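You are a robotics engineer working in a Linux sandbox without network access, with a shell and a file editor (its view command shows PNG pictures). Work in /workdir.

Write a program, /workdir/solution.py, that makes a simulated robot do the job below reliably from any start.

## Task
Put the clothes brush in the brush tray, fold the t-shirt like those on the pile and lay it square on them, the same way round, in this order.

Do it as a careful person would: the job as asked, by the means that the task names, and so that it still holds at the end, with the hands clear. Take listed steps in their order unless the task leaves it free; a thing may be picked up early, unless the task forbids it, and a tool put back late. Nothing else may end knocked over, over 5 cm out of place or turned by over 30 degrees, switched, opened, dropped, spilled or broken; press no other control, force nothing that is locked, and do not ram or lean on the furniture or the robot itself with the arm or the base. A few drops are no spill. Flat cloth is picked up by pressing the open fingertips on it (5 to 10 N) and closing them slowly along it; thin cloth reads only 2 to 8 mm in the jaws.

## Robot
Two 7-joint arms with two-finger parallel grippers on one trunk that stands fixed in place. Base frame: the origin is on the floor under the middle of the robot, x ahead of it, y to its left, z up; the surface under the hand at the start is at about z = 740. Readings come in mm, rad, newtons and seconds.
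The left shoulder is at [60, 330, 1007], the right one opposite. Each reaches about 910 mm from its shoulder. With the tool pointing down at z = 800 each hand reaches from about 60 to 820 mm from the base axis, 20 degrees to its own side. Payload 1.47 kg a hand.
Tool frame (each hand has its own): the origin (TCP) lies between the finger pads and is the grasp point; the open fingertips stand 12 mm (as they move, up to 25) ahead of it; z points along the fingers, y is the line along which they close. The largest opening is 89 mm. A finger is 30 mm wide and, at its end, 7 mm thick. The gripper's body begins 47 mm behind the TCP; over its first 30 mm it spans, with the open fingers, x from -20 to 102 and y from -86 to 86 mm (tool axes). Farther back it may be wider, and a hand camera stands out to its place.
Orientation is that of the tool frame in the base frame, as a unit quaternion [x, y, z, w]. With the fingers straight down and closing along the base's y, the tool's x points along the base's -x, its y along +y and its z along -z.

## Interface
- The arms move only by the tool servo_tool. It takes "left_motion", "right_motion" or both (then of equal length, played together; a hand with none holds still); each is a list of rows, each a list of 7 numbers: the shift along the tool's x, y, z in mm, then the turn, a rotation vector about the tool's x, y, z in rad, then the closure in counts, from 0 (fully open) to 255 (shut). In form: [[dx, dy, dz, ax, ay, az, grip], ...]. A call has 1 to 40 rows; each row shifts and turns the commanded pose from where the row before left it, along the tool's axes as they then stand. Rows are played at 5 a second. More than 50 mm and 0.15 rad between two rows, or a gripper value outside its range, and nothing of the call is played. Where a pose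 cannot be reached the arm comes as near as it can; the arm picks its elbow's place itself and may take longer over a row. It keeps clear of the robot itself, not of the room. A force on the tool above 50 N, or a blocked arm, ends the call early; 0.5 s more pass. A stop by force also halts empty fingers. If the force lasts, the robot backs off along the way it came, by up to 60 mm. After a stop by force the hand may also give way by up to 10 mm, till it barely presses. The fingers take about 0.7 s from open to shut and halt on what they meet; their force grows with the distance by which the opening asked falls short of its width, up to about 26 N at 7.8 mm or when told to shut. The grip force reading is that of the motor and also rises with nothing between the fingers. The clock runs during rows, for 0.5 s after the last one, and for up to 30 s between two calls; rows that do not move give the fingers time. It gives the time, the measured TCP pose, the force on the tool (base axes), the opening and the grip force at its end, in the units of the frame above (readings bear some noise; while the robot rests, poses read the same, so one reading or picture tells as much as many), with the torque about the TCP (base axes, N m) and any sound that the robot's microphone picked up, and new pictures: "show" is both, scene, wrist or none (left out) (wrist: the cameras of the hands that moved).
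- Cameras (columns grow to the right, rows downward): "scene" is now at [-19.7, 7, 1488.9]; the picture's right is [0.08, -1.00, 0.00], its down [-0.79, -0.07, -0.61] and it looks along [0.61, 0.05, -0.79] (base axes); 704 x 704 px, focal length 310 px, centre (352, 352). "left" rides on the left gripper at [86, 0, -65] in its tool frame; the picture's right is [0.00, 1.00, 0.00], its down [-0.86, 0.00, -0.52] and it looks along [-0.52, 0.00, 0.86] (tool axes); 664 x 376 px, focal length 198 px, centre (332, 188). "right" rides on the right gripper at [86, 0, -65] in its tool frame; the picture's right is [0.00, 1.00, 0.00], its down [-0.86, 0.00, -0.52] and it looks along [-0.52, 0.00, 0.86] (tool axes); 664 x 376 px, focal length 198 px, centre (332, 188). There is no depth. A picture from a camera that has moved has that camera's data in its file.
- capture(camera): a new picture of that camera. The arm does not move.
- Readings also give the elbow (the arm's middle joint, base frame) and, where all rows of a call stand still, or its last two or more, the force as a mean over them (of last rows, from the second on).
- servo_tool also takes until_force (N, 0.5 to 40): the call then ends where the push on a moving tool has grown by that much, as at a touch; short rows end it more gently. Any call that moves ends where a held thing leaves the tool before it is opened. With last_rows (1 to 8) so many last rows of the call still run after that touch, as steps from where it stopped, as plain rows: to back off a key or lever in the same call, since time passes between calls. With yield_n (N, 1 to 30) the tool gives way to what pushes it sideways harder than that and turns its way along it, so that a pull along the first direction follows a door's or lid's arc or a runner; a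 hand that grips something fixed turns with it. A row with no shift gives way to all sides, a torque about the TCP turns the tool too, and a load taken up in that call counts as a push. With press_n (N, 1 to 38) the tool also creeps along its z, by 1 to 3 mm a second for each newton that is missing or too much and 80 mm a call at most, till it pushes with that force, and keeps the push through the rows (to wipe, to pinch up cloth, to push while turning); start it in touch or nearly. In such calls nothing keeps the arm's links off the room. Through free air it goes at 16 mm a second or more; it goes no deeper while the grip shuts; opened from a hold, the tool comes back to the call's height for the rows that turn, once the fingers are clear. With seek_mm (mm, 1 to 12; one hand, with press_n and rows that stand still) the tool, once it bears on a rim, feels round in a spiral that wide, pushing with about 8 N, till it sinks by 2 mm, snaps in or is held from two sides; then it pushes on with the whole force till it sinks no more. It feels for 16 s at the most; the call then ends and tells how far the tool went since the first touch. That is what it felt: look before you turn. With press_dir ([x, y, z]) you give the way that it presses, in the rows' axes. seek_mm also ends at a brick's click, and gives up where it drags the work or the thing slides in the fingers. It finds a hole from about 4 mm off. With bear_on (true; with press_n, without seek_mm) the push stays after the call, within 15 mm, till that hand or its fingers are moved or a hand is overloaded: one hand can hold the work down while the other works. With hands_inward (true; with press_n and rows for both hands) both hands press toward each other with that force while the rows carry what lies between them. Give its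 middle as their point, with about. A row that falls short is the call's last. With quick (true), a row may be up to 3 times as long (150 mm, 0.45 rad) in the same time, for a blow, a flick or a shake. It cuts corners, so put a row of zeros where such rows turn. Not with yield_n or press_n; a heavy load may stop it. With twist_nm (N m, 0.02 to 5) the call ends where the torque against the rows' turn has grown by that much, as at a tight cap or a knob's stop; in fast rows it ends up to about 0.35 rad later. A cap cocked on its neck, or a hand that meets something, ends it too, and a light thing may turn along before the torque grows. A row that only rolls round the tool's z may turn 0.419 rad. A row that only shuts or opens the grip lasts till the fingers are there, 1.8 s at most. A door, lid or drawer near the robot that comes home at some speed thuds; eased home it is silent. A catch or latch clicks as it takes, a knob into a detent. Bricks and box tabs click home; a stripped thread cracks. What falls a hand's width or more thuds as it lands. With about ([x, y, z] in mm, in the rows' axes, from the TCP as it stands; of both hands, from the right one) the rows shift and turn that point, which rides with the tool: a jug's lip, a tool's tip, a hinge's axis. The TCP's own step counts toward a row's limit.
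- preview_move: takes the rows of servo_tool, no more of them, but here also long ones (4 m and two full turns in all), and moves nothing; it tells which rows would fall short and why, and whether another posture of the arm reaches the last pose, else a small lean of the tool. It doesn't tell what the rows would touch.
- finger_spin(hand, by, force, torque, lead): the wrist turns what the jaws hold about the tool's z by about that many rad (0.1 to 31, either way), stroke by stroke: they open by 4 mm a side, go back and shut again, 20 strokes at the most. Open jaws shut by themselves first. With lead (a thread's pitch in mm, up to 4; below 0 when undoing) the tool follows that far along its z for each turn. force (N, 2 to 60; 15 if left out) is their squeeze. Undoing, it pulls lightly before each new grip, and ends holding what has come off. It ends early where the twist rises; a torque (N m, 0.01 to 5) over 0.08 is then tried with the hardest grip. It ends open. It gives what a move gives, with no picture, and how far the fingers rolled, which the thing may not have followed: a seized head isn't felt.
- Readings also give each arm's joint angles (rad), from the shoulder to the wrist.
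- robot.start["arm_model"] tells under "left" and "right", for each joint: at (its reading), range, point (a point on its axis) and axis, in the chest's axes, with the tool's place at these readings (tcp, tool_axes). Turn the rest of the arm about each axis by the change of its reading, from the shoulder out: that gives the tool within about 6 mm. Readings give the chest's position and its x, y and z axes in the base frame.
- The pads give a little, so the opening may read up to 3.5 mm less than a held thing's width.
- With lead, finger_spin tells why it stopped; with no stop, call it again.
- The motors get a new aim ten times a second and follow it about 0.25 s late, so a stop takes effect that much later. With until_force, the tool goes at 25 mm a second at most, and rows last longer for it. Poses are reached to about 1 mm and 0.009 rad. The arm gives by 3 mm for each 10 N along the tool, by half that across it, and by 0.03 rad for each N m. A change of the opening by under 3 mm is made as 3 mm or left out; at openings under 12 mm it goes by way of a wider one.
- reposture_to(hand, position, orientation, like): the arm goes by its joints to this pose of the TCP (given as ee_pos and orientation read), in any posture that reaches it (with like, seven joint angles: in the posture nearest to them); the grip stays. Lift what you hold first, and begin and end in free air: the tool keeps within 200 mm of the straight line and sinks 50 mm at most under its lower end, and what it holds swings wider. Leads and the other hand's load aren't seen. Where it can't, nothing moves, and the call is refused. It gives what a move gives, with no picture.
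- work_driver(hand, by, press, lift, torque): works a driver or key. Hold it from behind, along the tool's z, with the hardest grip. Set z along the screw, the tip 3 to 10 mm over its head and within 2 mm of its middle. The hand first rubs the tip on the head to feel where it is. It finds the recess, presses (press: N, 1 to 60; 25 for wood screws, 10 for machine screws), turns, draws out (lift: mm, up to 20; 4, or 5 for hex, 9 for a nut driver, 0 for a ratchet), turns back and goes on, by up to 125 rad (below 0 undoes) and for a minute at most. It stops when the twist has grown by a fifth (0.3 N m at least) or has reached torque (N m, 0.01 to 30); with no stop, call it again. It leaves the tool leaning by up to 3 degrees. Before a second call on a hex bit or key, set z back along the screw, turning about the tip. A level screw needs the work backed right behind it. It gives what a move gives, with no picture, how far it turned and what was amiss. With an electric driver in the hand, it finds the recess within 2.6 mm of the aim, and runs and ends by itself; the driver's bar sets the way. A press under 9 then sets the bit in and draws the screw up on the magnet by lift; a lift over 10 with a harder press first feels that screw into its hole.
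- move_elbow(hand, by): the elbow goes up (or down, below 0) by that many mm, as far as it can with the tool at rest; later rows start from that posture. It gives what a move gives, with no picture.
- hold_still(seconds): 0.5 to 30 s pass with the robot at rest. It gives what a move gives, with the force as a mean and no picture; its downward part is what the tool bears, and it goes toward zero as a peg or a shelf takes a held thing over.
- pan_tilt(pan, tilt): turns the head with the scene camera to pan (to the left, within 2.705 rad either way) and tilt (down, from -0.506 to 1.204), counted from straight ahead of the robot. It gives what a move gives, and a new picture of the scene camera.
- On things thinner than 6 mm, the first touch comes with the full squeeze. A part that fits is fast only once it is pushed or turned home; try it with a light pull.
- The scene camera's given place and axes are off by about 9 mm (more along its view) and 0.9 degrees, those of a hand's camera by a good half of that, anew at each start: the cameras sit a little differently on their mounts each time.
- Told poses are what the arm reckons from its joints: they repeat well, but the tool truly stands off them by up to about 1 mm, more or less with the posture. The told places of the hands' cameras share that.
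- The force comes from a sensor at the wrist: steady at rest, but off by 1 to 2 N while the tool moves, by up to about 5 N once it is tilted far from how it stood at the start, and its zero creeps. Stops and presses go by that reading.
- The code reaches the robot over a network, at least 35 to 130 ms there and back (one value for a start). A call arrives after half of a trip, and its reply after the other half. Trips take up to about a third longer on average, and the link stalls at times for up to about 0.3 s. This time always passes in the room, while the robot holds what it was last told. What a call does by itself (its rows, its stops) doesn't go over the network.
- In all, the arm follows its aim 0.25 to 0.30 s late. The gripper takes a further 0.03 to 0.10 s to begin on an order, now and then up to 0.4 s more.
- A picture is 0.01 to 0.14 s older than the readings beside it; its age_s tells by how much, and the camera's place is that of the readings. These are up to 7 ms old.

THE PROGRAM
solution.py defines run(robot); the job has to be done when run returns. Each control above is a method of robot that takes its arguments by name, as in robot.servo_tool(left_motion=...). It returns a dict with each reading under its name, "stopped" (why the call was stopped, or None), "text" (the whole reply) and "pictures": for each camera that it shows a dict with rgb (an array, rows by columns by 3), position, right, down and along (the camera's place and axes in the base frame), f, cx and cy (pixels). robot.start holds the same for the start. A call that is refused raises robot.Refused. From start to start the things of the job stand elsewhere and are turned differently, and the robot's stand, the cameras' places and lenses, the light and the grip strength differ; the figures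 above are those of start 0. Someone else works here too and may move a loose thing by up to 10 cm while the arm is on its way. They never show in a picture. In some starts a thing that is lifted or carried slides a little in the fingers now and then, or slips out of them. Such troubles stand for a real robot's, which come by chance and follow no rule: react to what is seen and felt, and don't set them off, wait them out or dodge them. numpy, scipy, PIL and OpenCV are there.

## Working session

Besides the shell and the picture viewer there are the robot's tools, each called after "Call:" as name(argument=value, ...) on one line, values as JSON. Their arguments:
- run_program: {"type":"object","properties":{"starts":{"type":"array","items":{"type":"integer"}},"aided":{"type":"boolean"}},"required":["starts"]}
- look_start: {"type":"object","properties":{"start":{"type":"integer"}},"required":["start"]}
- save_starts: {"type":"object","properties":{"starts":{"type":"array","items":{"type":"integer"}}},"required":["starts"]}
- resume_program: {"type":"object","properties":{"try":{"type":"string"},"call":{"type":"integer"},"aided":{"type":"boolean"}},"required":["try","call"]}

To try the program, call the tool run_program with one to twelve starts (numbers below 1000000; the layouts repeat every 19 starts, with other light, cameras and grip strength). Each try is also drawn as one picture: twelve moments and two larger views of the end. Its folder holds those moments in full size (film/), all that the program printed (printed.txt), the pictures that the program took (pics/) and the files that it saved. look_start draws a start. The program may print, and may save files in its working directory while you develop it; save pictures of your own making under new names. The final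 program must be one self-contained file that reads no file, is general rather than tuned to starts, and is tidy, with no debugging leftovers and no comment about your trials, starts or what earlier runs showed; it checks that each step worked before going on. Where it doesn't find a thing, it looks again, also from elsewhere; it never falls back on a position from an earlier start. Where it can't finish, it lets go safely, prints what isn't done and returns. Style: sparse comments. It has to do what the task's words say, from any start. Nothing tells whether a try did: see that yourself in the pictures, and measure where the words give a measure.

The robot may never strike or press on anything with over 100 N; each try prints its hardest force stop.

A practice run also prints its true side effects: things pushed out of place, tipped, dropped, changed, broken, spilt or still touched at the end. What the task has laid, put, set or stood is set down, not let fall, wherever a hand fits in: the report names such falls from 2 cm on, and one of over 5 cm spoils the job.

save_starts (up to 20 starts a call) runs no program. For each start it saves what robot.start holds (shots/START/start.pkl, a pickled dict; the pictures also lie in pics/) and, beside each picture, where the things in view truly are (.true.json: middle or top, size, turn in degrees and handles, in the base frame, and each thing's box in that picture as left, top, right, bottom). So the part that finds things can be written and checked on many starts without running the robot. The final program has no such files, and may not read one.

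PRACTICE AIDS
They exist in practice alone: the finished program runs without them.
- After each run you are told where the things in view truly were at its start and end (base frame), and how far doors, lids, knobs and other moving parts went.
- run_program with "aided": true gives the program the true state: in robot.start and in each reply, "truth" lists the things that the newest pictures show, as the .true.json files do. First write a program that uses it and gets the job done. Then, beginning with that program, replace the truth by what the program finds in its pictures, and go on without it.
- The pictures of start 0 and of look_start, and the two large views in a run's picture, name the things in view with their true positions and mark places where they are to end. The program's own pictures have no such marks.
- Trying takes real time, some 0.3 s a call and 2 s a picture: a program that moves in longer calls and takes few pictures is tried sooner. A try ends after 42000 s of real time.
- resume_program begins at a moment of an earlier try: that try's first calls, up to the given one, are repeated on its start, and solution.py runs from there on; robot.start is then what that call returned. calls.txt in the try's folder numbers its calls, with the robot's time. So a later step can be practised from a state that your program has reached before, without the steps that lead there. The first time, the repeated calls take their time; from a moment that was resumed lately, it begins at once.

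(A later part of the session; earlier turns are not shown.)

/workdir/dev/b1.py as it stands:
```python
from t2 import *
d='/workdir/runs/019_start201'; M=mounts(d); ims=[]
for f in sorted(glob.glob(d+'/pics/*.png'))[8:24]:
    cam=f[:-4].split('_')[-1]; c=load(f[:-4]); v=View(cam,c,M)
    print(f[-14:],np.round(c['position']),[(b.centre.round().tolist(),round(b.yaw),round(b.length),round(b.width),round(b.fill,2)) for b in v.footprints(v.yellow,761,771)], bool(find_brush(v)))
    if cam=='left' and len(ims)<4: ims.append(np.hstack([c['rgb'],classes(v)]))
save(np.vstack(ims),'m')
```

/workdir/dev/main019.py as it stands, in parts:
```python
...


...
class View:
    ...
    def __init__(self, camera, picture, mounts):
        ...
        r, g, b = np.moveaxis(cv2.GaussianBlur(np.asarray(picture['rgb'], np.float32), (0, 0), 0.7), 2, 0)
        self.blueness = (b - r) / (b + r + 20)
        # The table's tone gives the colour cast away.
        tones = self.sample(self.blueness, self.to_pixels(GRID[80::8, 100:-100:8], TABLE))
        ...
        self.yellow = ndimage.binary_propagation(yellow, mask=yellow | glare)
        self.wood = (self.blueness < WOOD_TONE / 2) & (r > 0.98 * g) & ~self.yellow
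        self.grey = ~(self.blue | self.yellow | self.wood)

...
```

View /workdir/view/final019.png

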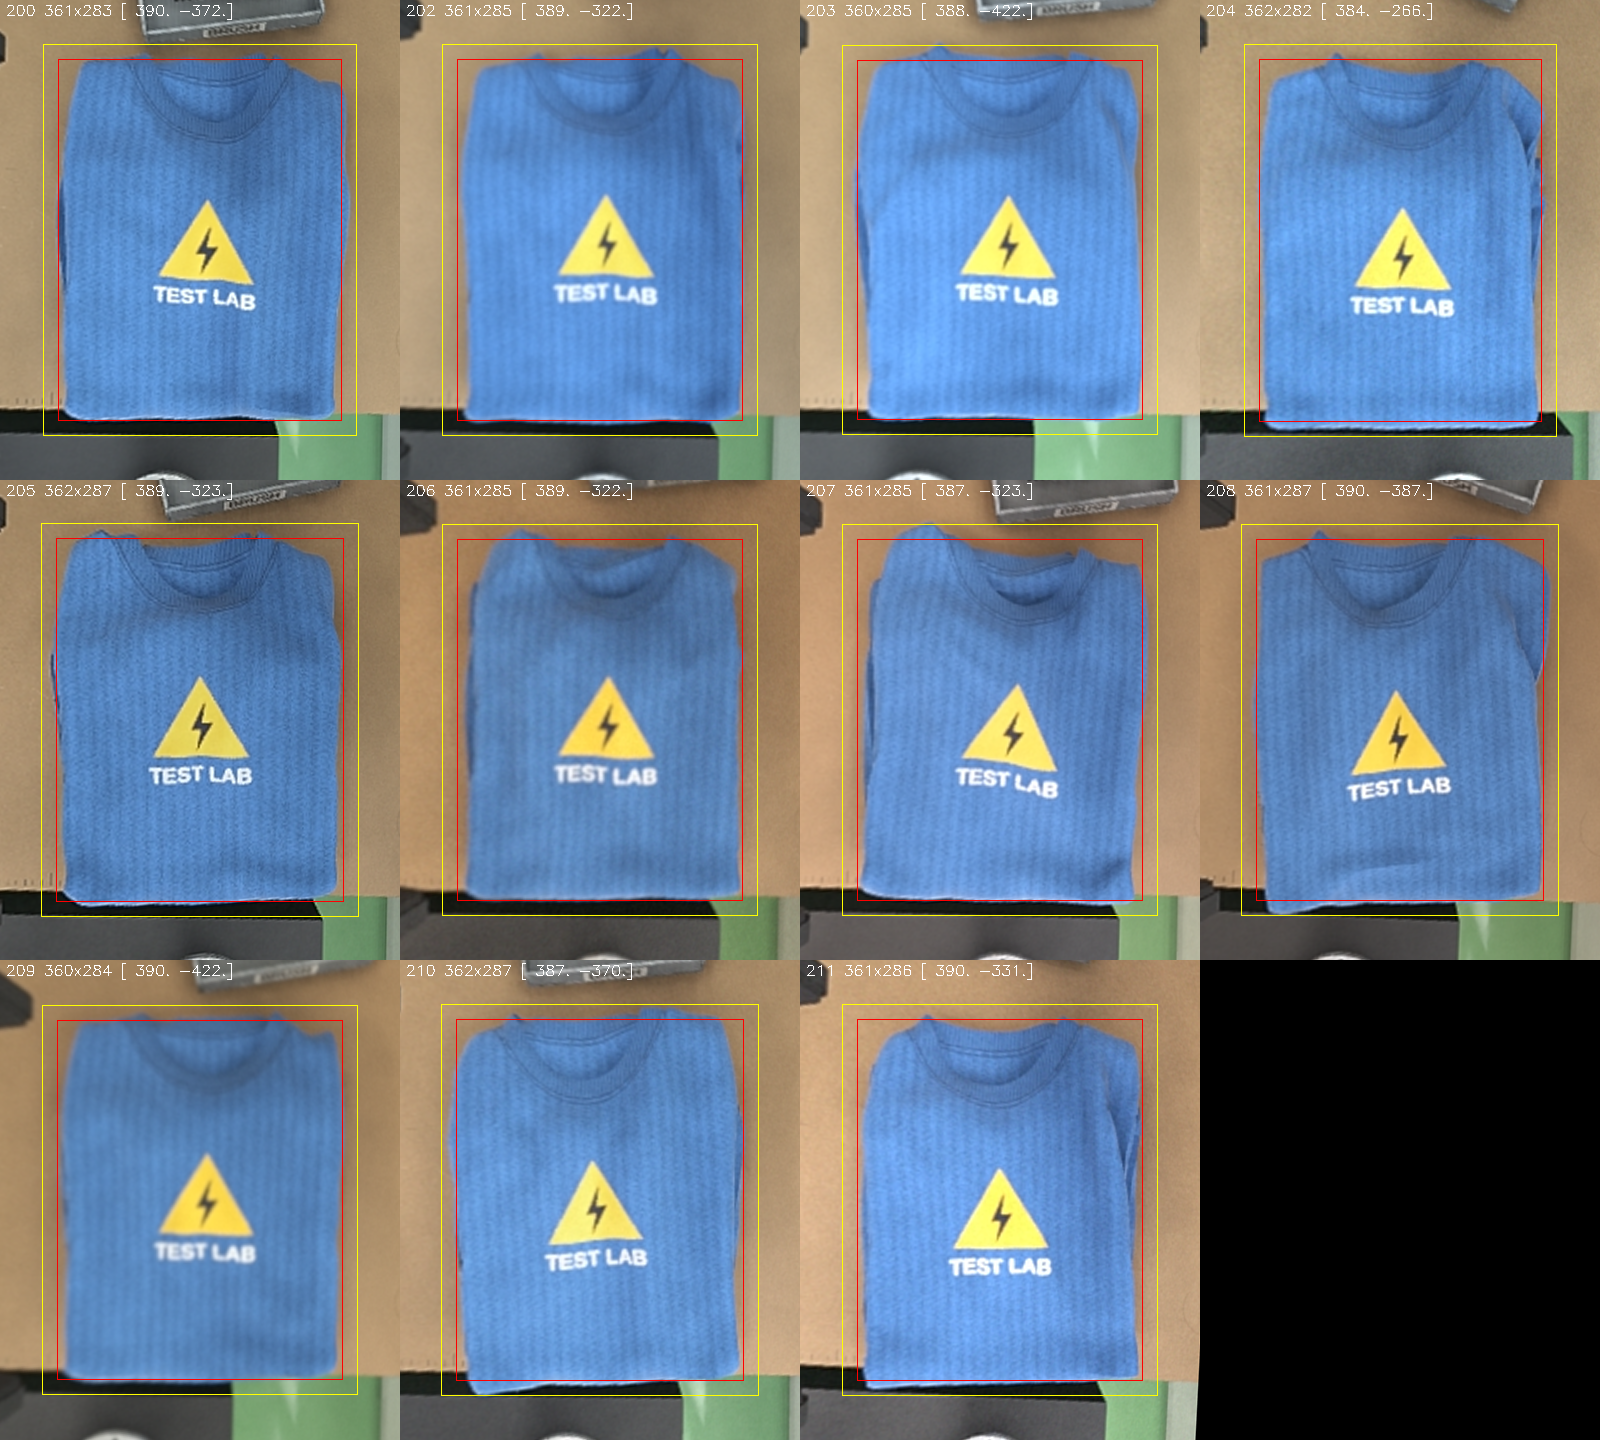

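View /workdir/view/m.png

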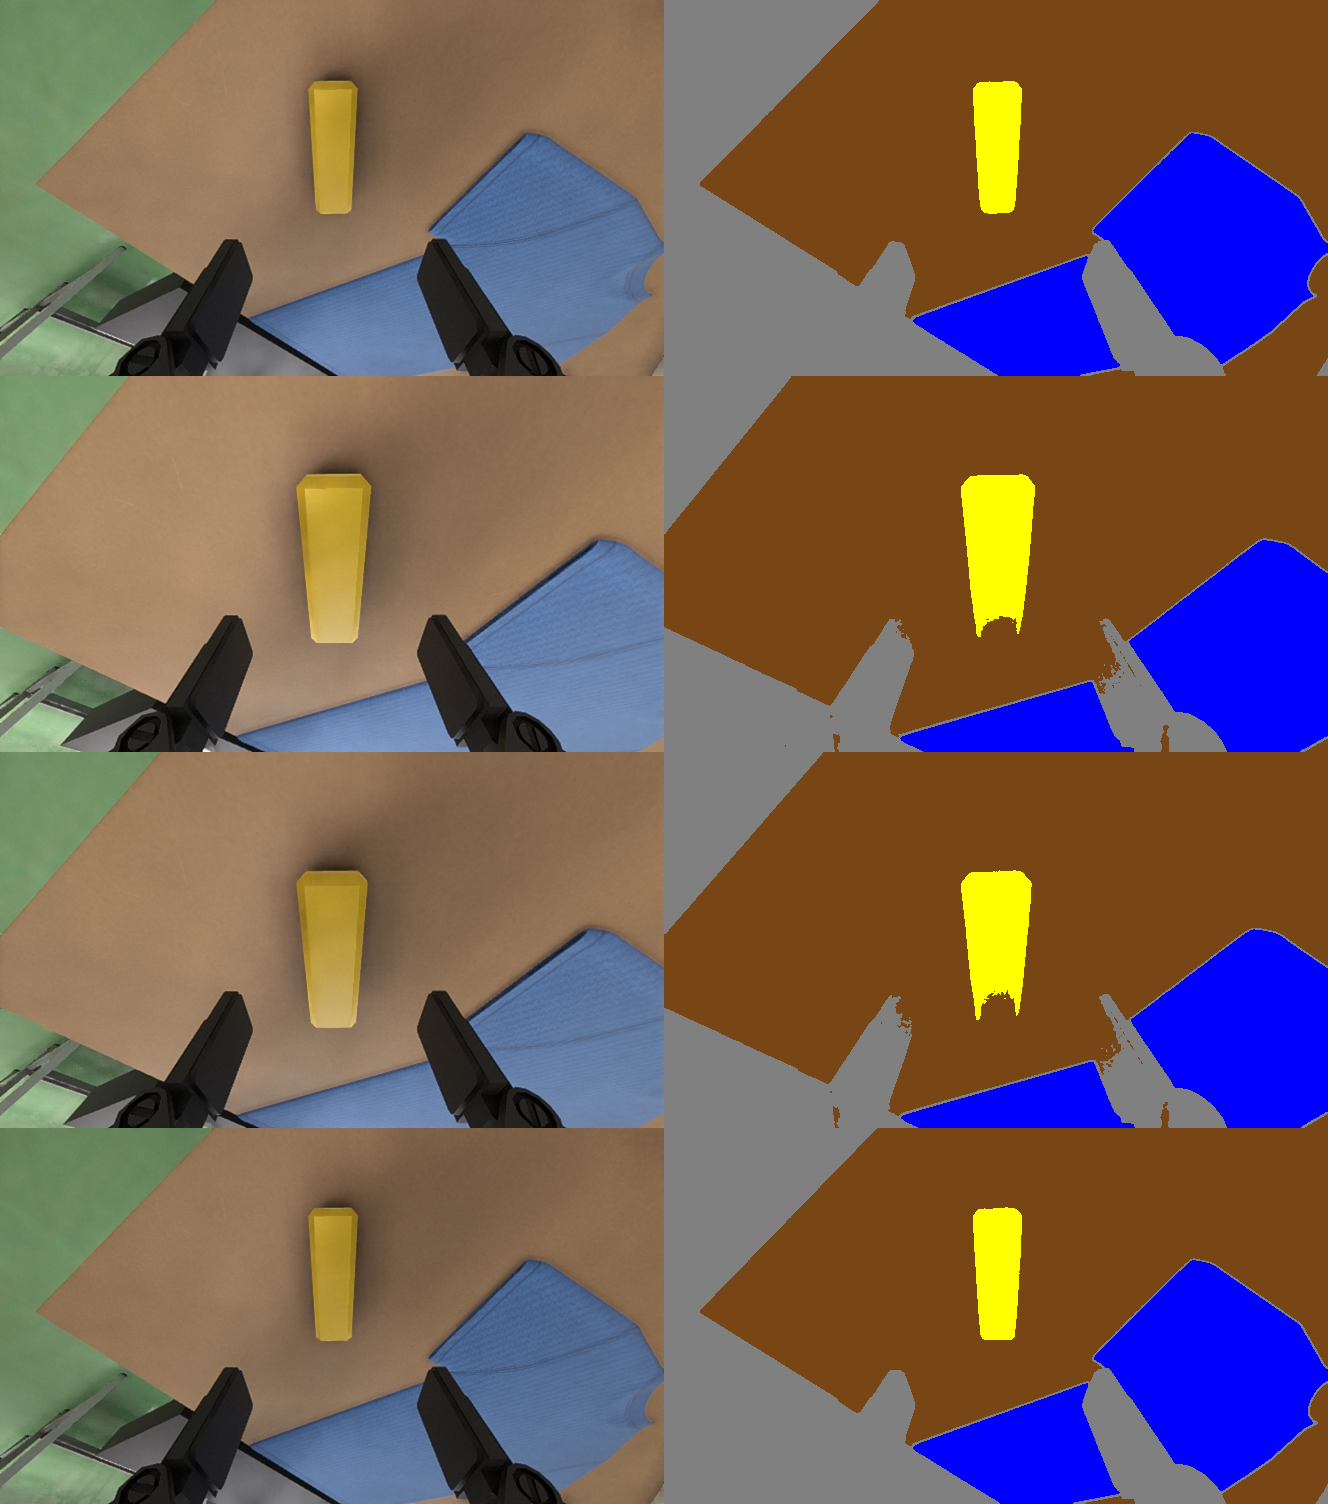

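```bash
cd /workdir/dev; python - <<'E'
s=open('main.py').read()
old=s[s.index("        self.blueness = (b - r) / (b + r + 20)\n"):s.index("        self.wood = (self.blueness")]
new='''        self.blueness, yellowness = (b - r) / (b + r + 20), (2 * g - r - b) / (r + g + b + 30)
        # The table's tone gives the colour cast away.
        probes = self.to_pixels(GRID[80::8, 100:-100:8], TABLE)
        tones, tints = self.sample(self.blueness, probes), self.sample(yellowness, probes)
        table = (tones < -0.1) & (tones > -0.42)
        self.blueness += WOOD_TONE - np.median(np.append(tones[table], [WOOD_TONE] * 20))
        self.blue = self.blueness > 0.15
        # Sheen and glare count as yellow where they border on it.
        yellow = (yellowness > 0.09) & (r > 0.92 * g) & (self.blueness < -0.2)
        sheen = (yellowness > np.median(np.append(tints[table], [0.02] * 20)) + 0.05) & (r > 0.98 * g)
        glare = np.minimum(r, g) > 232
        self.yellow = ndimage.binary_propagation(yellow, mask=yellow | sheen & (self.blueness < -0.12) | glare)
'''
open('main.py','w').write(s.replace(old,new))
E
python b1.py
cat > b3.py <<'E'
# compare old and new masks on all early pictures of all runs
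import sys,glob,importlib
sys.path.insert(0,'/workdir'); sys.path.insert(0,'/workdir/dev')
from t2 import *
import main019 as old
from multiprocessing import Pool
def desc(b): return None if not b else (b.centre.round().tolist(),round(b.yaw),round(b.length),round(b.width))
def diff(a,b,tol):
    if not a and not b: return False
    if not a or not b: return True
    return np.linalg.norm(a.centre-b.centre)>tol or abs(a.length-b.length)>2*tol+1 or abs(a.width-b.width)>2*tol+1 or abs(wrap(a.yaw-b.yaw,0,180))>2
def one(d):
    try: M=mounts(d)
    except Exception as e: return d,['nocal'],0
    out=[]; fs=sorted(glob.glob(d+'/pics/*.png')); n=0
    for f in fs[7:26]+fs[-4:]:
        cam=f[:-4].split('_')[-1]; c=load(f[:-4]); v=View(cam,c,M); o=old.View(cam,c,M); n+=1
        for name,fn,fo,tol in (('brush',find_brush,old.find_brush,3),('tray',find_tray,old.find_tray,3),('pile',find_pile,old.find_pile,2)):
            a,b=fo(o),fn(v)
            if diff(a,b,tol): out.append((f[-14:],round(c['position'][2]),name,desc(a),desc(b)))
        extra=(v.yellow&~ndimage.binary_dilation(o.yellow,iterations=3)).sum()
        if extra>150: out.append((f[-14:],round(c['position'][2]),'extra',int(extra)))
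    return d,out,n
if __name__=='__main__':
    tot=0
    for d,out,n in Pool(2).imap(one,sorted(glob.glob('/workdir/runs/01[2-9]_start*'))):
        tot+=n
        for o in out: print(d[14:],o,flush=True)
    print(tot)
E
time timeout 560 python b3.py
```

```text
/014_scene.png [ -32.    9. 1476.] [([538.0, 538.0], 60, 150, 52, np.float64(0.87)), ([344.0, -425.0], 45, 68, 66, np.float64(0.6))] True
/016_scene.png [ -32.    9. 1476.] [([538.0, 538.0], 59, 148, 51, np.float64(0.88)), ([344.0, -425.0], 45, 68, 66, np.float64(0.61))] True
s/019_left.png [584. 610. 966.] [([542.0, 541.0], 59, 142, 46, np.float64(0.91))] True
s/021_left.png [586. 616. 895.] [([542.0, 542.0], 58, 139, 44, np.float64(0.92))] True
s/024_left.png [593. 626. 894.] [([542.0, 543.0], 59, 140, 44, np.float64(0.92))] True
/029_scene.png [ -32.    9. 1476.] [([538.0, 539.0], 59, 150, 53, np.float64(0.86)), ([344.0, -425.0], 45, 68, 66, np.float64(0.61))] True
/031_scene.png [ -32.    9. 1476.] [([539.0, 538.0], 58, 148, 52, np.float64(0.88)), ([344.0, -425.0], 45, 68, 66, np.float64(0.61))] True
s/034_left.png [583. 610. 965.] [([541.0, 542.0], 59, 141, 46, np.float64(0.91))] True
s/036_left.png [588. 616. 894.] [([542.0, 542.0], 59, 139, 44, np.float64(0.92))] True
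s/039_left.png [593. 625. 896.] [([542.0, 542.0], 59, 139, 44, np.float64(0.92))] True
/043_scene.png [ -32.    9. 1476.] [([539.0, 538.0], 59, 148, 53, np.float64(0.85)), ([344.0, -425.0], 45, 68, 66, np.float64(0.61))] True
/045_scene.png [ -32.    9. 1476.] [([538.0, 538.0], 60, 149, 52, np.float64(0.88)), ([344.0, -425.0], 45, 68, 66, np.float64(0.61))] True
s/048_left.png [583. 612. 967.] [([542.0, 542.0], 59, 141, 46, np.float64(0.92))] True
s/050_left.png [585. 615. 896.] [([542.0, 542.0], 59, 140, 44, np.float64(0.92))] True
s/053_left.png [592. 624. 895.] [([542.0, 542.0], 59, 140, 44, np.float64(0.93))] True
/058_scene.png [ -32.    9. 1476.] [([538.0, 538.0], 59, 148, 52, np.float64(0.87)), ([344.0, -425.0], 45, 68, 66, np.float64(0.6))] True
012_start0 ('s/019_left.png', 964, 'extra', 196)
012_start0 ('s/026_left.png', 840, 'brush', ([344.0, 405.0], -20, 138, 43), ([343.0, 403.0], -24, 140, 53))
012_start0 ('s/026_left.png', 840, 'extra', 747)
012_start0 ('/046_right.png', 841, 'brush', ([595.0, -2.0], 0, 144, 46), ([595.0, 1.0], 3, 146, 54))
012_start0 ('/046_right.png', 841, 'extra', 194)
012_start1 ('s/026_left.png', 840, 'brush', ([486.0, 525.0], 12, 141, 43), ([485.0, 527.0], 17, 144, 55))
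012_start1 ('s/026_left.png', 840, 'extra', 586)
012_start1 ('/047_right.png', 840, 'brush', ([593.0, 1.0], 0, 148, 48), ([593.0, 0.0], 0, 148, 58))
012_start1 ('/058_scene.png', 1484, 'brush', ([706.0, -373.0], -85, 148, 56), ([706.0, -373.0], -81, 149, 57))
012_start1 ('/060_scene.png', 1484, 'brush', ([706.0, -373.0], -86, 146, 57), ([706.0, -373.0], -81, 149, 57))
012_start1 ('/062_scene.png', 1484, 'brush', ([706.0, -373.0], -86, 147, 57), ([706.0, -373.0], -81, 149, 57))
012_start1 ('/064_scene.png', 1484, 'brush', ([706.0, -373.0], -86, 146, 57), ([706.0, -373.0], -81, 149, 57))
012_start1 ('/069_scene.png', 1484, 'brush', ([706.0, -373.0], -85, 147, 56), ([706.0, -373.0], -81, 149, 57))
012_start10 ('s/026_left.png', 841, 'brush', ([489.0, 498.0], -22, 142, 45), ([489.0, 500.0], -28, 144, 55))
012_start10 ('s/026_left.png', 841, 'extra', 715)
012_start14 ('s/026_left.png', 840, 'brush', ([354.0, 587.0], 5, 143, 47), ([353.0, 590.0], 7, 145, 55))
012_start14 ('s/026_left.png', 840, 'extra', 341)
012_start14 ('/047_right.png', 841, 'brush', ([598.0, 1.0], 0, 142, 44), ([598.0, -1.0], 0, 146, 56))
012_start14 ('/047_right.png', 841, 'extra', 560)
012_start14 ('/049_right.png', 886, 'extra', 178)
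012_start14 ('/050_right.png', 886, 'extra', 312)
012_start14 ('/060_scene.png', 1478, 'brush', ([748.0, -326.0], 64, 147, 59), ([747.0, -326.0], 66, 151, 62))
012_start14 ('/064_scene.png', 1478, 'brush', ([747.0, -327.0], 65, 146, 59), ([746.0, -326.0], 67, 151, 62))
012_start16 ('/012_scene.png', 1478, 'brush', ([536.0, 572.0], 20, 146, 48), ([535.0, 573.0], 22, 152, 52))
012_start16 ('s/026_left.png', 842, 'brush', ([541.0, 572.0], 24, 142, 53), ([540.0, 575.0], 29, 143, 57))
012_start16 ('/049_right.png', 884, 'extra', 217)
012_start16 ('/063_scene.png', 1478, 'brush', ([726.0, -401.0], -81, 148, 55), ([727.0, -401.0], -83, 151, 58))
012_start16 ('/065_scene.png', 1478, 'brush', ([727.0, -401.0], -81, 149, 55), ([727.0, -401.0], -83, 151, 59))
012_start2 ('s/026_left.png', 840, 'brush', ([439.0, 474.0], 0, 140, 46), ([439.0, 475.0], 0, 140, 56))
012_start2 ('s/026_left.png', 840, 'extra', 439)
012_start2 ('/047_right.png', 841, 'brush', ([590.0, -1.0], 0, 146, 48), ([591.0, -1.0], 0, 148, 56))
012_start2 ('/066_right.png', 840, 'brush', ([594.0, 3.0], -14, 148, 50), ([594.0, 3.0], -6, 150, 55))
012_start2 ('/068_right.png', 884, 'extra', 177)
012_start2 ('/069_right.png', 884, 'extra', 209)
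012_start3 ('s/027_left.png', 839, 'brush', ([353.0, 615.0], -32, 138, 42), ([352.0, 615.0], -34, 140, 51))
012_start3 ('s/027_left.png', 839, 'extra', 482)
012_start3 ('/048_right.png', 842, 'brush', ([593.0, -1.0], 0, 144, 44), ([593.0, -1.0], 0, 144, 56))
012_start3 ('/048_right.png', 842, 'extra', 462)
012_start3 ('/050_right.png', 882, 'extra', 2623)
012_start3 ('/051_right.png', 882, 'extra', 2589)
012_start4 ('s/026_left.png', 840, 'brush', ([404.0, 482.0], -27, 142, 50), ([404.0, 484.0], -35, 142, 56))
012_start4 ('s/026_left.png', 840, 'extra', 203)
012_start4 ('/047_right.png', 840, 'brush', ([592.0, -2.0], 0, 150, 46), ([592.0, -2.0], 0, 150, 58))
012_start4 ('/047_right.png', 840, 'extra', 542)
012_start5 ('s/026_left.png', 841, 'brush', ([515.0, 481.0], 23, 144, 48), ([514.0, 484.0], 28, 146, 57))
012_start5 ('s/026_left.png', 841, 'extra', 541)
012_start5 ('/047_right.png', 842, 'brush', ([594.0, -1.0], 0, 146, 44), ([594.0, 2.0], 0, 146, 58))
012_start5 ('/047_right.png', 842, 'extra', 509)
012_start5 ('/049_right.png', 883, 'extra', 460)
012_start5 ('/050_right.png', 883, 'extra', 530)
012_start5 ('/061_scene.png', 1480, 'brush', ([691.0, -373.0], -81, 146, 49), ([691.0, -373.0], -81, 151, 56))
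012_start5 ('/063_scene.png', 1480, 'brush', ([691.0, -373.0], -81, 146, 49), ([691.0, -373.0], -81, 149, 56))
012_start5 ('/065_scene.png', 1480, 'brush', ([691.0, -373.0], -81, 147, 49), ([691.0, -373.0], -81, 150, 56))
012_start6 ('s/026_left.png', 839, 'brush', ([326.0, 407.0], 4, 144, 45), ([326.0, 407.0], 7, 145, 51))
012_start6 ('s/026_left.png', 839, 'extra', 295)
012_start6 ('/047_right.png', 841, 'brush', ([596.0, -4.0], -6, 148, 56), ([595.0, -4.0], 0, 148, 58))
012_start6 ('/061_scene.png', 1489, 'brush', ([768.0, -395.0], -61, 150, 53), ([767.0, -395.0], -63, 156, 57))
012_start7 ('s/026_left.png', 840, 'brush', ([440.0, 504.0], 47, 112, 42), ([432.0, 495.0], 45, 138, 54))
012_start7 ('s/026_left.png', 840, 'extra', 2159)
012_start7 ('/047_right.png', 841, 'brush', ([596.0, -1.0], 0, 142, 44), ([595.0, 3.0], 0, 144, 56))
012_start7 ('/047_right.png', 841, 'extra', 517)
012_start7 ('/051_right.png', 885, 'extra', 154)
012_start8 ('s/019_left.png', 963, 'extra', 360)
012_start8 ('s/021_left.png', 896, 'extra', 350)
012_start8 ('s/026_left.png', 841, 'brush', ([553.0, 557.0], 0, 140, 44), ([553.0, 558.0], 8, 143, 56))
012_start8 ('s/026_left.png', 841, 'extra', 537)
012_start8 ('/047_right.png', 840, 'brush', ([593.0, 0.0], 0, 148, 46), ([593.0, -1.0], 0, 148, 56))
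012_start8 ('/047_right.png', 840, 'extra', 270)
012_start8 ('/049_right.png', 881, 'extra', 241)
012_start8 ('/050_right.png', 881, 'extra', 194)
013_start0 ('s/021_left.png', 895, 'extra', 177)
013_start0 ('s/026_left.png', 840, 'brush', ([344.0, 405.0], -18, 139, 42), ([343.0, 404.0], -23, 140, 54))
013_start0 ('s/026_left.png', 840, 'extra', 707)
013_start0 ('/046_right.png', 841, 'extra', 257)
013_start0 ('/064_scene.png', 1489, 'brush', ([710.0, -503.0], -80, 147, 54), ([710.0, -503.0], -76, 154, 59))
013_start1 ('s/026_left.png', 840, 'brush', ([486.0, 525.0], 13, 140, 43), ([485.0, 527.0], 17, 143, 54))
013_start1 ('s/026_left.png', 840, 'extra', 454)
013_start1 ('/047_right.png', 840, 'brush', ([595.0, -2.0], 0, 148, 46), ([595.0, -1.0], 0, 148, 60))
013_start1 ('s/181_left.png', 891, 'brush', ([707.0, -376.0], -84, 161, 55), ([709.0, -379.0], -83, 173, 60))
013_start11 ('s/026_left.png', 840, 'brush', None, ([539.0, 544.0], 63, 141, 55))
013_start11 ('s/026_left.png', 840, 'extra', 4386)
013_start11 ('/047_right.png', 841, 'brush', ([594.0, -4.0], 0, 146, 46), ([594.0, -3.0], 0, 146, 56))
013_start11 ('/047_right.png', 841, 'extra', 435)
013_start11 ('/050_right.png', 888, 'extra', 280)
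013_start11 ('/051_right.png', 888, 'extra', 280)
013_start11 ('/179_right.png', 891, 'tray', ([704.0, -415.0], -79, 220, 142), None)
013_start11 ('s/182_left.png', 890, 'brush', ([710.0, -437.0], -75, 171, 57), None)
013_start13 ('s/019_left.png', 966, 'extra', 425)
013_start13 ('s/021_left.png', 896, 'extra', 449)
013_start13 ('s/026_left.png', 840, 'brush', ([340.0, 499.0], 0, 142, 44), ([337.0, 500.0], -8, 148, 56))
013_start13 ('s/026_left.png', 840, 'extra', 980)
013_start13 ('/047_right.png', 841, 'brush', ([592.0, 0.0], 0, 142, 46), ([592.0, 2.0], 0, 142, 54))
013_start13 ('/047_right.png', 841, 'extra', 352)
013_start13 ('/050_right.png', 884, 'extra', 329)
013_start13 ('/051_right.png', 884, 'extra', 343)
013_start13 ('/179_right.png', 890, 'brush', ([708.0, -477.0], -85, 153, 61), None)
013_start13 ('s/182_left.png', 888, 'brush', ([706.0, -486.0], -83, 160, 57), None)
013_start14 ('s/026_left.png', 840, 'brush', ([354.0, 586.0], 2, 142, 46), ([353.0, 589.0], 0, 144, 56))
013_start14 ('s/026_left.png', 840, 'extra', 284)
013_start14 ('/047_right.png', 841, 'brush', ([595.0, -1.0], 0, 144, 44), ([595.0, -1.0], 0, 144, 56))
013_start14 ('/047_right.png', 841, 'extra', 416)
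013_start14 ('/049_right.png', 885, 'extra', 166)
013_start14 ('/050_right.png', 885, 'extra', 158)
013_start14 ('/058_scene.png', 1478, 'brush', ([746.0, -326.0], 66, 148, 58), ([745.0, -327.0], 63, 150, 62))
013_start14 ('/173_scene.png', 1478, 'brush', ([746.0, -327.0], 66, 146, 59), ([745.0, -326.0], 63, 150, 62))
013_start14 ('/178_right.png', 892, 'brush', ([750.0, -319.0], 65, 161, 51), ([752.0, -316.0], 65, 173, 56))
013_start16 ('/049_right.png', 881, 'extra', 172)
013_start16 ('/051_right.png', 881, 'extra', 159)
013_start2 ('s/026_left.png', 840, 'brush', ([439.0, 474.0], 3, 141, 45), ([438.0, 476.0], 6, 144, 55))
013_start2 ('s/026_left.png', 840, 'extra', 395)
013_start2 ('/047_right.png', 840, 'brush', ([591.0, -3.0], 0, 144, 48), ([590.0, -3.0], 0, 146, 56))
013_start2 ('/049_right.png', 885, 'extra', 372)
013_start2 ('/050_right.png', 885, 'extra', 219)
013_start2 ('/178_right.png', 890, 'brush', ([746.0, -326.0], 79, 169, 58), None)
013_start3 ('s/027_left.png', 840, 'brush', ([352.0, 616.0], -33, 139, 43), ([351.0, 615.0], -38, 141, 54))
013_start3 ('s/027_left.png', 840, 'extra', 793)
013_start3 ('/048_right.png', 841, 'brush', ([593.0, -2.0], 0, 140, 42), ([593.0, -2.0], 0, 144, 54))
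013_start3 ('/048_right.png', 841, 'extra', 480)
013_start3 ('/050_right.png', 884, 'extra', 2420)
013_start3 ('/051_right.png', 884, 'extra', 3567)
013_start3 ('s/183_left.png', 889, 'brush', ([338.0, -408.0], 83, 112, 35), None)
013_start4 ('s/026_left.png', 840, 'brush', ([405.0, 484.0], -27, 142, 48), ([405.0, 485.0], -35, 142, 56))
013_start4 ('/036_scene.png', 1470, 'brush', ([595.0, -1.0], -2, 144, 44), ([596.0, -1.0], 0, 146, 44))
013_start4 ('/047_right.png', 841, 'brush', ([592.0, -2.0], 0, 150, 46), ([592.0, 0.0], 0, 150, 58))
013_start4 ('/047_right.png', 841, 'extra', 492)
013_start4 ('/050_right.png', 881, 'extra', 285)
013_start4 ('/051_right.png', 881, 'extra', 309)
013_start4 ('s/183_left.png', 891, 'brush', ([745.0, -474.0], -83, 173, 62), None)
013_start6 ('s/026_left.png', 840, 'brush', ([325.0, 407.0], 5, 146, 46), ([325.0, 407.0], 0, 144, 52))
013_start6 ('s/026_left.png', 840, 'extra', 288)
013_start7 ('s/026_left.png', 840, 'brush', None, ([432.0, 495.0], 45, 136, 54))
013_start7 ('s/026_left.png', 840, 'extra', 2143)
013_start7 ('/047_right.png', 841, 'brush', ([597.0, 1.0], 0, 144, 44), ([597.0, 4.0], 0, 144, 54))
013_start7 ('/047_right.png', 841, 'extra', 526)
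013_start7 ('/050_right.png', 884, 'extra', 169)
013_start7 ('/179_right.png', 891, 'brush', ([693.0, -441.0], -90, 156, 56), ([694.0, -436.0], 89, 167, 63))
013_start7 ('/179_right.png', 891, 'tray', ([691.0, -432.0], 89, 224, 126), None)
013_start7 ('s/182_left.png', 890, 'brush', ([690.0, -452.0], -90, 162, 58), None)
013_start9 ('s/026_left.png', 841, 'brush', ([418.0, 484.0], 20, 140, 45), ([417.0, 486.0], 26, 142, 57))
013_start9 ('s/026_left.png', 841, 'extra', 602)
013_start9 ('/049_right.png', 885, 'extra', 178)
013_start9 ('/050_right.png', 885, 'extra', 162)
013_start9 ('/179_right.png', 887, 'brush', ([741.0, -366.0], 69, 167, 55), None)
014_start0 ('s/019_left.png', 964, 'extra', 200)
014_start0 ('s/021_left.png', 897, 'extra', 273)
014_start0 ('s/026_left.png', 839, 'brush', ([344.0, 404.0], -18, 138, 42), ([343.0, 403.0], -23, 140, 52))
014_start0 ('s/026_left.png', 839, 'extra', 868)
014_start0 ('/047_right.png', 841, 'brush', ([596.0, -2.0], 0, 142, 46), ([595.0, 0.0], 0, 144, 54))
014_start0 ('/047_right.png', 841, 'extra', 228)
014_start0 ('/071_right.png', 841, 'brush', ([598.0, 0.0], 0, 142, 46), ([598.0, 2.0], 0, 142, 54))
014_start0 ('/071_right.png', 841, 'extra', 219)
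014_start0 ('/074_right.png', 884, 'extra', 197)
014_start0 ('/081_scene.png', 1489, 'brush', ([709.0, -502.0], -80, 148, 54), ([709.0, -502.0], -78, 153, 59))
014_start1 ('s/026_left.png', 840, 'brush', ([486.0, 525.0], 14, 141, 43), ([485.0, 527.0], 14, 143, 55))
014_start1 ('s/026_left.png', 840, 'extra', 588)
014_start1 ('/047_right.png', 841, 'brush', ([593.0, -2.0], 0, 148, 50), ([593.0, 0.0], 0, 148, 58))
014_start1 ('/062_scene.png', 1484, 'brush', ([706.0, -372.0], -82, 147, 57), ([707.0, -371.0], -85, 151, 59))
014_start1 ('/182_scene.png', 1484, 'brush', ([706.0, -372.0], -82, 147, 57), ([707.0, -371.0], -85, 149, 59))
014_start1 ('s/187_left.png', 889, 'brush', ([710.0, -380.0], -83, 168, 55), ([710.0, -378.0], -82, 173, 62))
014_start13 ('s/019_left.png', 965, 'extra', 545)
014_start13 ('s/021_left.png', 896, 'extra', 504)
014_start13 ('s/026_left.png', 840, 'brush', ([341.0, 501.0], -2, 141, 44), ([338.0, 503.0], 0, 146, 56))
014_start13 ('s/026_left.png', 840, 'extra', 1042)
014_start13 ('/047_right.png', 840, 'brush', ([594.0, -1.0], 0, 142, 44), ([594.0, 2.0], 0, 142, 54))
014_start13 ('/047_right.png', 840, 'extra', 394)
014_start13 ('/050_right.png', 885, 'extra', 290)
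014_start13 ('/051_right.png', 885, 'extra', 294)
014_start13 ('/058_scene.png', 1478, 'brush', ([705.0, -483.0], -86, 145, 51), ([706.0, -483.0], -83, 148, 56))
014_start13 ('/060_scene.png', 1478, 'brush', ([705.0, -483.0], -86, 145, 51), ([706.0, -483.0], -83, 149, 55))
014_start13 ('/062_scene.png', 1478, 'brush', ([705.0, -483.0], -86, 144, 51), ([705.0, -483.0], -83, 149, 57))
014_start13 ('/064_scene.png', 1478, 'brush', ([705.0, -483.0], -86, 145, 51), ([706.0, -483.0], -83, 149, 56))
014_start13 ('/069_scene.png', 1478, 'brush', ([705.0, -483.0], -86, 145, 51), ([706.0, -483.0], -83, 149, 55))
< truncated lines 189-271 >
..., -9, 146, 44), ([600.0, -2.0], -3, 150, 55))
016_start103 ('/066_right.png', 840, 'extra', 786)
016_start103 ('/068_right.png', 882, 'extra', 1008)
016_start103 ('/069_right.png', 882, 'extra', 965)
016_start103 ('/197_right.png', 891, 'brush', ([780.0, -342.0], 55, 157, 44), None)
016_start103 ('/197_right.png', 891, 'extra', 162)
016_start104 ('/014_scene.png', 1470, 'brush', ([413.0, 483.0], 21, 144, 46), ([414.0, 483.0], 18, 149, 51))
016_start104 ('s/026_left.png', 840, 'brush', ([418.0, 485.0], 20, 141, 44), ([419.0, 482.0], 23, 143, 57))
016_start104 ('s/026_left.png', 840, 'extra', 867)
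016_start104 ('/039_right.png', 965, 'extra', 154)
016_start104 ('/047_right.png', 840, 'brush', ([594.0, -1.0], 0, 146, 44), ([593.0, 1.0], 0, 148, 60))
016_start104 ('/047_right.png', 840, 'extra', 1142)
016_start104 ('/180_right.png', 891, 'brush', ([741.0, -365.0], 70, 165, 57), None)
016_start105 ('s/019_left.png', 966, 'extra', 155)
016_start105 ('s/027_left.png', 841, 'brush', ([489.0, 499.0], -23, 140, 44), ([488.0, 498.0], -27, 142, 54))
016_start105 ('s/027_left.png', 841, 'extra', 401)
016_start105 ('/048_right.png', 840, 'brush', ([595.0, -1.0], 0, 144, 44), ([595.0, 1.0], 0, 144, 56))
016_start105 ('/048_right.png', 840, 'extra', 551)
016_start105 ('/051_right.png', 885, 'extra', 284)
016_start105 ('/182_right.png', 890, 'brush', ([689.0, -389.0], -83, 157, 59), None)
016_start105 ('s/185_left.png', 890, 'brush', ([692.0, -405.0], -82, 173, 60), None)
016_start106 ('/012_scene.png', 1486, 'brush', ([538.0, 540.0], 60, 144, 49), ([539.0, 539.0], 59, 151, 53))
016_start106 ('/016_scene.png', 1486, 'brush', ([538.0, 539.0], 59, 143, 48), ([538.0, 539.0], 60, 150, 53))
016_start106 ('s/026_left.png', 841, 'brush', None, ([543.0, 544.0], 52, 139, 56))
016_start106 ('s/026_left.png', 841, 'extra', 3433)
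016_start106 ('/047_right.png', 841, 'brush', ([594.0, -1.0], 0, 146, 44), ([595.0, 1.0], 0, 148, 56))
016_start106 ('/047_right.png', 841, 'extra', 413)
016_start106 ('/050_right.png', 883, 'extra', 412)
016_start106 ('/051_right.png', 883, 'extra', 568)
016_start106 ('/179_right.png', 891, 'brush', ([703.0, -421.0], -77, 154, 65), None)
016_start107 ('s/026_left.png', 840, 'brush', ([478.0, 474.0], 0, 138, 46), ([477.0, 476.0], 0, 140, 54))
016_start107 ('s/026_left.png', 840, 'extra', 283)
016_start107 ('/047_right.png', 840, 'brush', ([596.0, -1.0], 0, 146, 44), ([596.0, 1.0], 0, 146, 56))
016_start107 ('/047_right.png', 840, 'extra', 757)
016_start107 ('/049_right.png', 886, 'extra', 630)
016_start107 ('/050_right.png', 885, 'extra', 631)
016_start107 ('s/182_left.png', 889, 'brush', ([765.0, -389.0], -73, 171, 60), None)
016_start108 ('s/019_left.png', 964, 'extra', 665)
016_start108 ('s/026_left.png', 840, 'brush', ([338.0, 503.0], -3, 143, 44), ([338.0, 502.0], 2, 143, 54))
016_start108 ('s/026_left.png', 840, 'extra', 1078)
016_start108 ('/034_scene.png', 1481, 'brush', ([596.0, 0.0], 0, 142, 38), ([598.0, 0.0], 0, 146, 46))
016_start108 ('/036_scene.png', 1481, 'brush', ([596.0, 0.0], 0, 142, 38), ([598.0, 0.0], 0, 146, 46))
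016_start108 ('/046_right.png', 842, 'brush', ([595.0, -2.0], 0, 148, 50), ([595.0, 0.0], 0, 148, 58))
016_start108 ('/049_right.png', 886, 'extra', 207)
016_start108 ('/070_right.png', 842, 'brush', ([599.0, -1.0], 0, 148, 48), ([599.0, 1.0], 0, 148, 56))
016_start108 ('/080_scene.png', 1481, 'brush', ([716.0, -486.0], -82, 150, 55), ([716.0, -487.0], -82, 154, 64))
016_start109 ('s/026_left.png', 839, 'brush', ([355.0, 584.0], 2, 141, 46), ([354.0, 586.0], 0, 142, 54))
016_start109 ('s/026_left.png', 839, 'extra', 417)
016_start109 ('/047_right.png', 840, 'brush', ([596.0, -0.0], 5, 143, 52), ([596.0, 0.0], 0, 142, 54))
016_start109 ('/053_scene.png', 1477, 'brush', ([603.0, -9.0], -7, 144, 44), ([604.0, -8.0], -4, 145, 47))
016_start110 ('s/019_left.png', 965, 'extra', 368)
016_start110 ('s/026_left.png', 839, 'brush', ([481.0, 621.0], -10, 139, 42), ([481.0, 622.0], -5, 141, 53))
016_start110 ('s/026_left.png', 839, 'extra', 1160)
016_start110 ('/047_right.png', 841, 'brush', ([594.0, -1.0], 0, 146, 44), ([593.0, -1.0], 0, 148, 56))
016_start110 ('/047_right.png', 841, 'extra', 674)
016_start110 ('/049_right.png', 885, 'extra', 613)
016_start110 ('/050_right.png', 885, 'extra', 375)
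016_start110 ('/179_right.png', 891, 'brush', ([700.0, -356.0], -79, 149, 63), None)
016_start110 ('/179_right.png', 891, 'tray', ([704.0, -354.0], -77, 212, 140), None)
016_start110 ('s/182_left.png', 890, 'brush', ([705.0, -370.0], -77, 161, 55), None)
016_start111 ('s/026_left.png', 840, 'brush', ([541.0, 575.0], 25, 140, 52), ([541.0, 576.0], 21, 139, 57))
016_start111 ('/050_right.png', 885, 'extra', 388)
016_start111 ('/051_right.png', 885, 'extra', 449)
016_start111 ('s/182_left.png', 890, 'brush', ([727.0, -406.0], -81, 174, 62), None)
018_start112 ('s/026_left.png', 840, 'brush', ([460.0, 537.0], 20, 142, 47), ([459.0, 536.0], 26, 144, 56))
018_start112 ('s/026_left.png', 840, 'extra', 330)
018_start113 ('s/019_left.png', 964, 'extra', 231)
018_start113 ('s/021_left.png', 895, 'extra', 252)
018_start113 ('s/026_left.png', 840, 'brush', ([457.0, 627.0], 0, 136, 44), ([456.0, 627.0], 0, 138, 52))
018_start113 ('s/026_left.png', 840, 'extra', 709)
018_start114 ('s/021_left.png', 895, 'extra', 356)
018_start114 ('s/026_left.png', 840, 'brush', ([342.0, 406.0], -21, 141, 43), ([341.0, 405.0], -27, 144, 57))
018_start114 ('s/026_left.png', 840, 'extra', 1226)
018_start114 ('/047_right.png', 841, 'brush', ([591.0, -3.0], 0, 148, 44), ([591.0, -6.0], -4, 151, 60))
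018_start114 ('/047_right.png', 841, 'extra', 1021)
018_start114 ('/050_right.png', 885, 'extra', 3008)
018_start114 ('/051_right.png', 885, 'extra', 2648)
018_start114 ('/180_right.png', 890, 'brush', ([712.0, -495.0], -80, 149, 62), None)
018_start115 ('/012_scene.png', 1477, 'brush', ([481.0, 523.0], 11, 146, 47), ([482.0, 523.0], 11, 153, 52))
018_start115 ('/014_scene.png', 1477, 'brush', ([481.0, 523.0], 11, 146, 48), ([482.0, 523.0], 12, 153, 52))
018_start115 ('/016_scene.png', 1477, 'brush', ([481.0, 523.0], 11, 146, 48), ([482.0, 523.0], 13, 153, 52))
018_start115 ('s/026_left.png', 839, 'brush', ([487.0, 525.0], 13, 142, 45), ([486.0, 526.0], 18, 145, 56))
018_start115 ('s/026_left.png', 839, 'extra', 765)
018_start115 ('/047_right.png', 842, 'brush', ([596.0, -1.0], 0, 146, 48), ([595.0, 1.0], 0, 148, 56))
018_start115 ('/047_right.png', 842, 'extra', 405)
018_start115 ('/068_right.png', 840, 'brush', ([581.0, 7.0], 14, 149, 46), ([580.0, 8.0], 14, 151, 56))
018_start115 ('/068_right.png', 840, 'extra', 443)
018_start115 ('/071_right.png', 885, 'extra', 383)
018_start115 ('/072_right.png', 885, 'extra', 358)
018_start115 ('/080_scene.png', 1477, 'brush', ([706.0, -373.0], -81, 147, 52), ([707.0, -373.0], -84, 151, 59))
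018_start115 ('/195_scene.png', 1477, 'brush', ([706.0, -373.0], -81, 147, 52), ([707.0, -373.0], -84, 150, 59))
018_start115 ('s/203_left.png', 889, 'brush', ([707.0, -374.0], -83, 156, 55), None)
018_start116 ('/014_scene.png', 1485, 'brush', ([434.0, 471.0], 0, 142, 48), ([434.0, 471.0], 0, 150, 52))
018_start116 ('/016_scene.png', 1485, 'brush', ([434.0, 471.0], 0, 142, 48), ([434.0, 472.0], 0, 150, 54))
018_start116 ('s/019_left.png', 965, 'extra', 185)
018_start116 ('s/026_left.png', 841, 'brush', ([439.0, 474.0], 0, 136, 42), ([438.0, 475.0], 0, 138, 56))
018_start116 ('s/026_left.png', 841, 'extra', 758)
018_start116 ('/047_right.png', 841, 'brush', ([595.0, -2.0], 0, 144, 42), ([594.0, -1.0], 0, 146, 56))
018_start116 ('/047_right.png', 841, 'extra', 386)
018_start116 ('/049_right.png', 884, 'extra', 214)
018_start116 ('/180_right.png', 890, 'brush', ([753.0, -322.0], 79, 169, 57), None)
018_start116 ('s/183_left.png', 891, 'brush', ([748.0, -337.0], 80, 154, 64), None)
018_start117 ('s/026_left.png', 841, 'extra', 236)
018_start117 ('/049_right.png', 888, 'extra', 821)
018_start117 ('/050_right.png', 888, 'extra', 1241)
018_start118 ('s/026_left.png', 840, 'brush', ([406.0, 485.0], -28, 141, 43), ([405.0, 485.0], -34, 143, 54))
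018_start118 ('s/026_left.png', 840, 'extra', 442)
018_start118 ('/046_right.png', 840, 'brush', ([593.0, -4.0], 0, 148, 46), ([593.0, -5.0], -4, 150, 58))
018_start118 ('/046_right.png', 840, 'extra', 608)
018_start118 ('/049_right.png', 887, 'extra', 824)
018_start118 ('/050_right.png', 887, 'extra', 712)
018_start118 ('/064_scene.png', 1478, 'brush', ([744.0, -475.0], -87, 149, 58), ([745.0, -476.0], -85, 154, 64))
018_start118 ('/180_right.png', 892, 'brush', None, ([350.0, -217.0], -87, 115, 63))
018_start119 ('/069_scene.png', 1472, 'brush', ([688.0, -375.0], -79, 148, 57), ([690.0, -375.0], -81, 150, 57))
018_start119 ('/180_right.png', 891, 'tray', ([693.0, -358.0], -83, 225, 134), None)
018_start120 ('s/021_left.png', 896, 'brush', ([326.0, 409.0], 0, 138, 44), ([326.0, 409.0], 2, 142, 45))
018_start120 ('s/026_left.png', 839, 'brush', ([324.0, 407.0], 4, 145, 45), ([324.0, 408.0], 0, 146, 54))
018_start120 ('s/026_left.png', 839, 'extra', 243)
018_start120 ('/047_right.png', 840, 'brush', ([594.0, -3.0], 0, 150, 44), ([593.0, -2.0], 0, 152, 58))
018_start120 ('/047_right.png', 840, 'extra', 658)
018_start120 ('/049_right.png', 885, 'extra', 1994)
018_start120 ('/051_right.png', 885, 'extra', 2189)
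018_start120 ('s/184_left.png', 890, 'brush', ([761.0, -387.0], -63, 169, 52), None)
018_start121 ('/016_scene.png', 1483, 'brush', ([424.0, 491.0], 49, 147, 48), ([425.0, 490.0], 47, 149, 51))
018_start121 ('s/026_left.png', 841, 'brush', None, ([431.0, 495.0], 45, 138, 53))
018_start121 ('s/026_left.png', 841, 'extra', 2186)
018_start121 ('/046_right.png', 841, 'brush', ([597.0, 2.0], 4, 146, 51), ([596.0, 3.0], 0, 146, 56))
018_start121 ('s/183_left.png', 890, 'brush', ([687.0, -449.0], -88, 166, 59), None)
018_start124 ('s/019_left.png', 966, 'extra', 232)
018_start124 ('s/021_left.png', 895, 'extra', 199)
018_start124 ('s/026_left.png', 840, 'brush', ([489.0, 498.0], -27, 142, 47), ([488.0, 496.0], -28, 143, 56))
018_start124 ('s/026_left.png', 840, 'extra', 525)
018_start124 ('/047_right.png', 841, 'brush', ([595.0, -3.0], 0, 148, 52), ([595.0, -1.0], 0, 148, 60))
018_start124 ('/049_right.png', 884, 'extra', 223)
018_start124 ('/050_right.png', 883, 'extra', 281)
018_start124 ('/060_scene.png', 1478, 'brush', ([682.0, -400.0], -82, 146, 53), ([682.0, -400.0], -85, 150, 57))
018_start124 ('/180_right.png', 890, 'brush', ([685.0, -391.0], -83, 161, 62), None)
018_start128 ('s/026_left.png', 840, 'brush', ([355.0, 587.0], 3, 140, 43), ([355.0, 587.0], 8, 143, 54))
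018_start128 ('s/026_left.png', 840, 'extra', 837)
018_start128 ('/047_right.png', 840, 'brush', ([596.0, 0.0], 0, 146, 42), ([596.0, 0.0], 5, 148, 56))
018_start128 ('/047_right.png', 840, 'extra', 778)
018_start128 ('/049_right.png', 885, 'extra', 211)
018_start128 ('/050_right.png', 885, 'extra', 197)
018_start128 ('/060_scene.png', 1478, 'brush', ([745.0, -323.0], 67, 145, 55), ([745.0, -325.0], 65, 152, 62))
018_start128 ('/062_scene.png', 1478, 'brush', ([744.0, -324.0], 65, 145, 54), ([745.0, -324.0], 65, 152, 61))
018_start128 ('/069_scene.png', 1478, 'brush', ([745.0, -324.0], 65, 146, 54), ([745.0, -324.0], 65, 151, 62))
018_start128 ('/178_scene.png', 1478, 'brush', ([745.0, -324.0], 67, 145, 55), ([745.0, -324.0], 65, 152, 62))
018_start128 ('/180_right.png', 889, 'brush', ([750.0, -315.0], 66, 159, 52), ([753.0, -314.0], 65, 173, 55))
019_start200 ('s/027_left.png', 841, 'brush', ([489.0, 498.0], -21, 142, 48), ([489.0, 498.0], -29, 142, 56))
019_start200 ('/060_scene.png', 1477, 'brush', ([686.0, -397.0], -81, 149, 54), ([686.0, -397.0], -83, 151, 58))
019_start200 ('/062_scene.png', 1477, 'brush', ([686.0, -397.0], -81, 149, 54), ([686.0, -397.0], -83, 151, 58))
019_start200 ('/064_scene.png', 1477, 'brush', ([687.0, -397.0], -81, 149, 54), ([687.0, -397.0], -83, 151, 58))
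019_start200 ('/071_scene.png', 1477, 'brush', ([686.0, -397.0], -80, 149, 54), ([686.0, -397.0], -83, 151, 58))
019_start200 ('/173_scene.png', 1477, 'brush', ([686.0, -397.0], -81, 149, 54), ([686.0, -397.0], -83, 151, 58))
019_start200 ('/175_scene.png', 1477, 'brush', ([686.0, -397.0], -81, 149, 54), ([686.0, -397.0], -83, 151, 58))
019_start201 ('s/021_left.png', 895, 'brush', ([548.0, 552.0], 59, 115, 43), ([542.0, 542.0], 58, 139, 44))
019_start201 ('s/021_left.png', 895, 'extra', 665)
019_start201 ('s/024_left.png', 894, 'brush', None, ([542.0, 543.0], 59, 140, 44))
019_start201 ('s/024_left.png', 894, 'extra', 878)
019_start201 ('s/036_left.png', 894, 'brush', ([548.0, 552.0], 59, 115, 42), ([542.0, 542.0], 59, 139, 44))
019_start201 ('s/036_left.png', 894, 'extra', 693)
019_start201 ('s/039_left.png', 896, 'brush', None, ([542.0, 542.0], 59, 139, 44))
019_start201 ('s/039_left.png', 896, 'extra', 878)
019_start201 ('s/050_left.png', 896, 'brush', ([547.0, 550.0], 59, 119, 43), ([542.0, 542.0], 59, 140, 44))
019_start201 ('s/050_left.png', 896, 'extra', 679)
019_start201 ('s/053_left.png', 895, 'brush', None, ([542.0, 542.0], 59, 140, 44))
019_start201 ('s/053_left.png', 895, 'extra', 855)
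019_start201 ('s/123_left.png', 895, 'brush', ([546.0, 548.0], 59, 121, 42), ([542.0, 542.0], 59, 139, 44))
019_start201 ('s/123_left.png', 895, 'extra', 610)
019_start201 ('s/128_left.png', 839, 'extra', 5616)
019_start202 ('s/019_left.png', 964, 'extra', 328)
019_start202 ('s/021_left.png', 896, 'extra', 562)
019_start202 ('s/026_left.png', 840, 'brush', ([476.0, 477.0], 0, 142, 44), ([477.0, 477.0], 7, 146, 58))
019_start202 ('s/026_left.png', 840, 'extra', 759)
019_start202 ('/049_right.png', 886, 'extra', 264)
019_start202 ('/051_right.png', 886, 'extra', 251)
019_start203 ('s/019_left.png', 966, 'extra', 288)
019_start203 ('s/021_left.png', 895, 'extra', 262)
019_start203 ('s/026_left.png', 840, 'brush', ([339.0, 502.0], -3, 143, 46), ([337.0, 505.0], 0, 148, 56))
019_start203 ('s/026_left.png', 840, 'extra', 899)
019_start204 ('s/019_left.png', 966, 'extra', 170)
019_start204 ('s/026_left.png', 840, 'brush', ([354.0, 587.0], 5, 140, 47), ([354.0, 590.0], 8, 141, 56))
019_start204 ('s/026_left.png', 840, 'extra', 375)
019_start205 ('s/019_left.png', 964, 'extra', 265)
019_start205 ('s/026_left.png', 840, 'brush', ([481.0, 619.0], -11, 138, 49), ([481.0, 623.0], -6, 140, 55))
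019_start205 ('s/026_left.png', 840, 'extra', 777)
019_start205 ('s/037_left.png', 964, 'extra', 250)
019_start205 ('s/039_left.png', 895, 'extra', 167)
019_start205 ('s/044_left.png', 840, 'brush', ([482.0, 591.0], -12, 139, 46), ([481.0, 594.0], -14, 140, 56))
019_start205 ('s/044_left.png', 840, 'extra', 581)
019_start205 ('/065_right.png', 842, 'brush', ([595.0, -1.0], 0, 148, 48), ([596.0, -2.0], -6, 147, 56))
019_start205 ('/065_right.png', 842, 'extra', 211)
019_start205 ('/067_right.png', 886, 'extra', 168)
019_start205 ('/068_right.png', 886, 'extra', 186)
real	9m20.014s
user	0m0.769s
sys	0m0.064s
```

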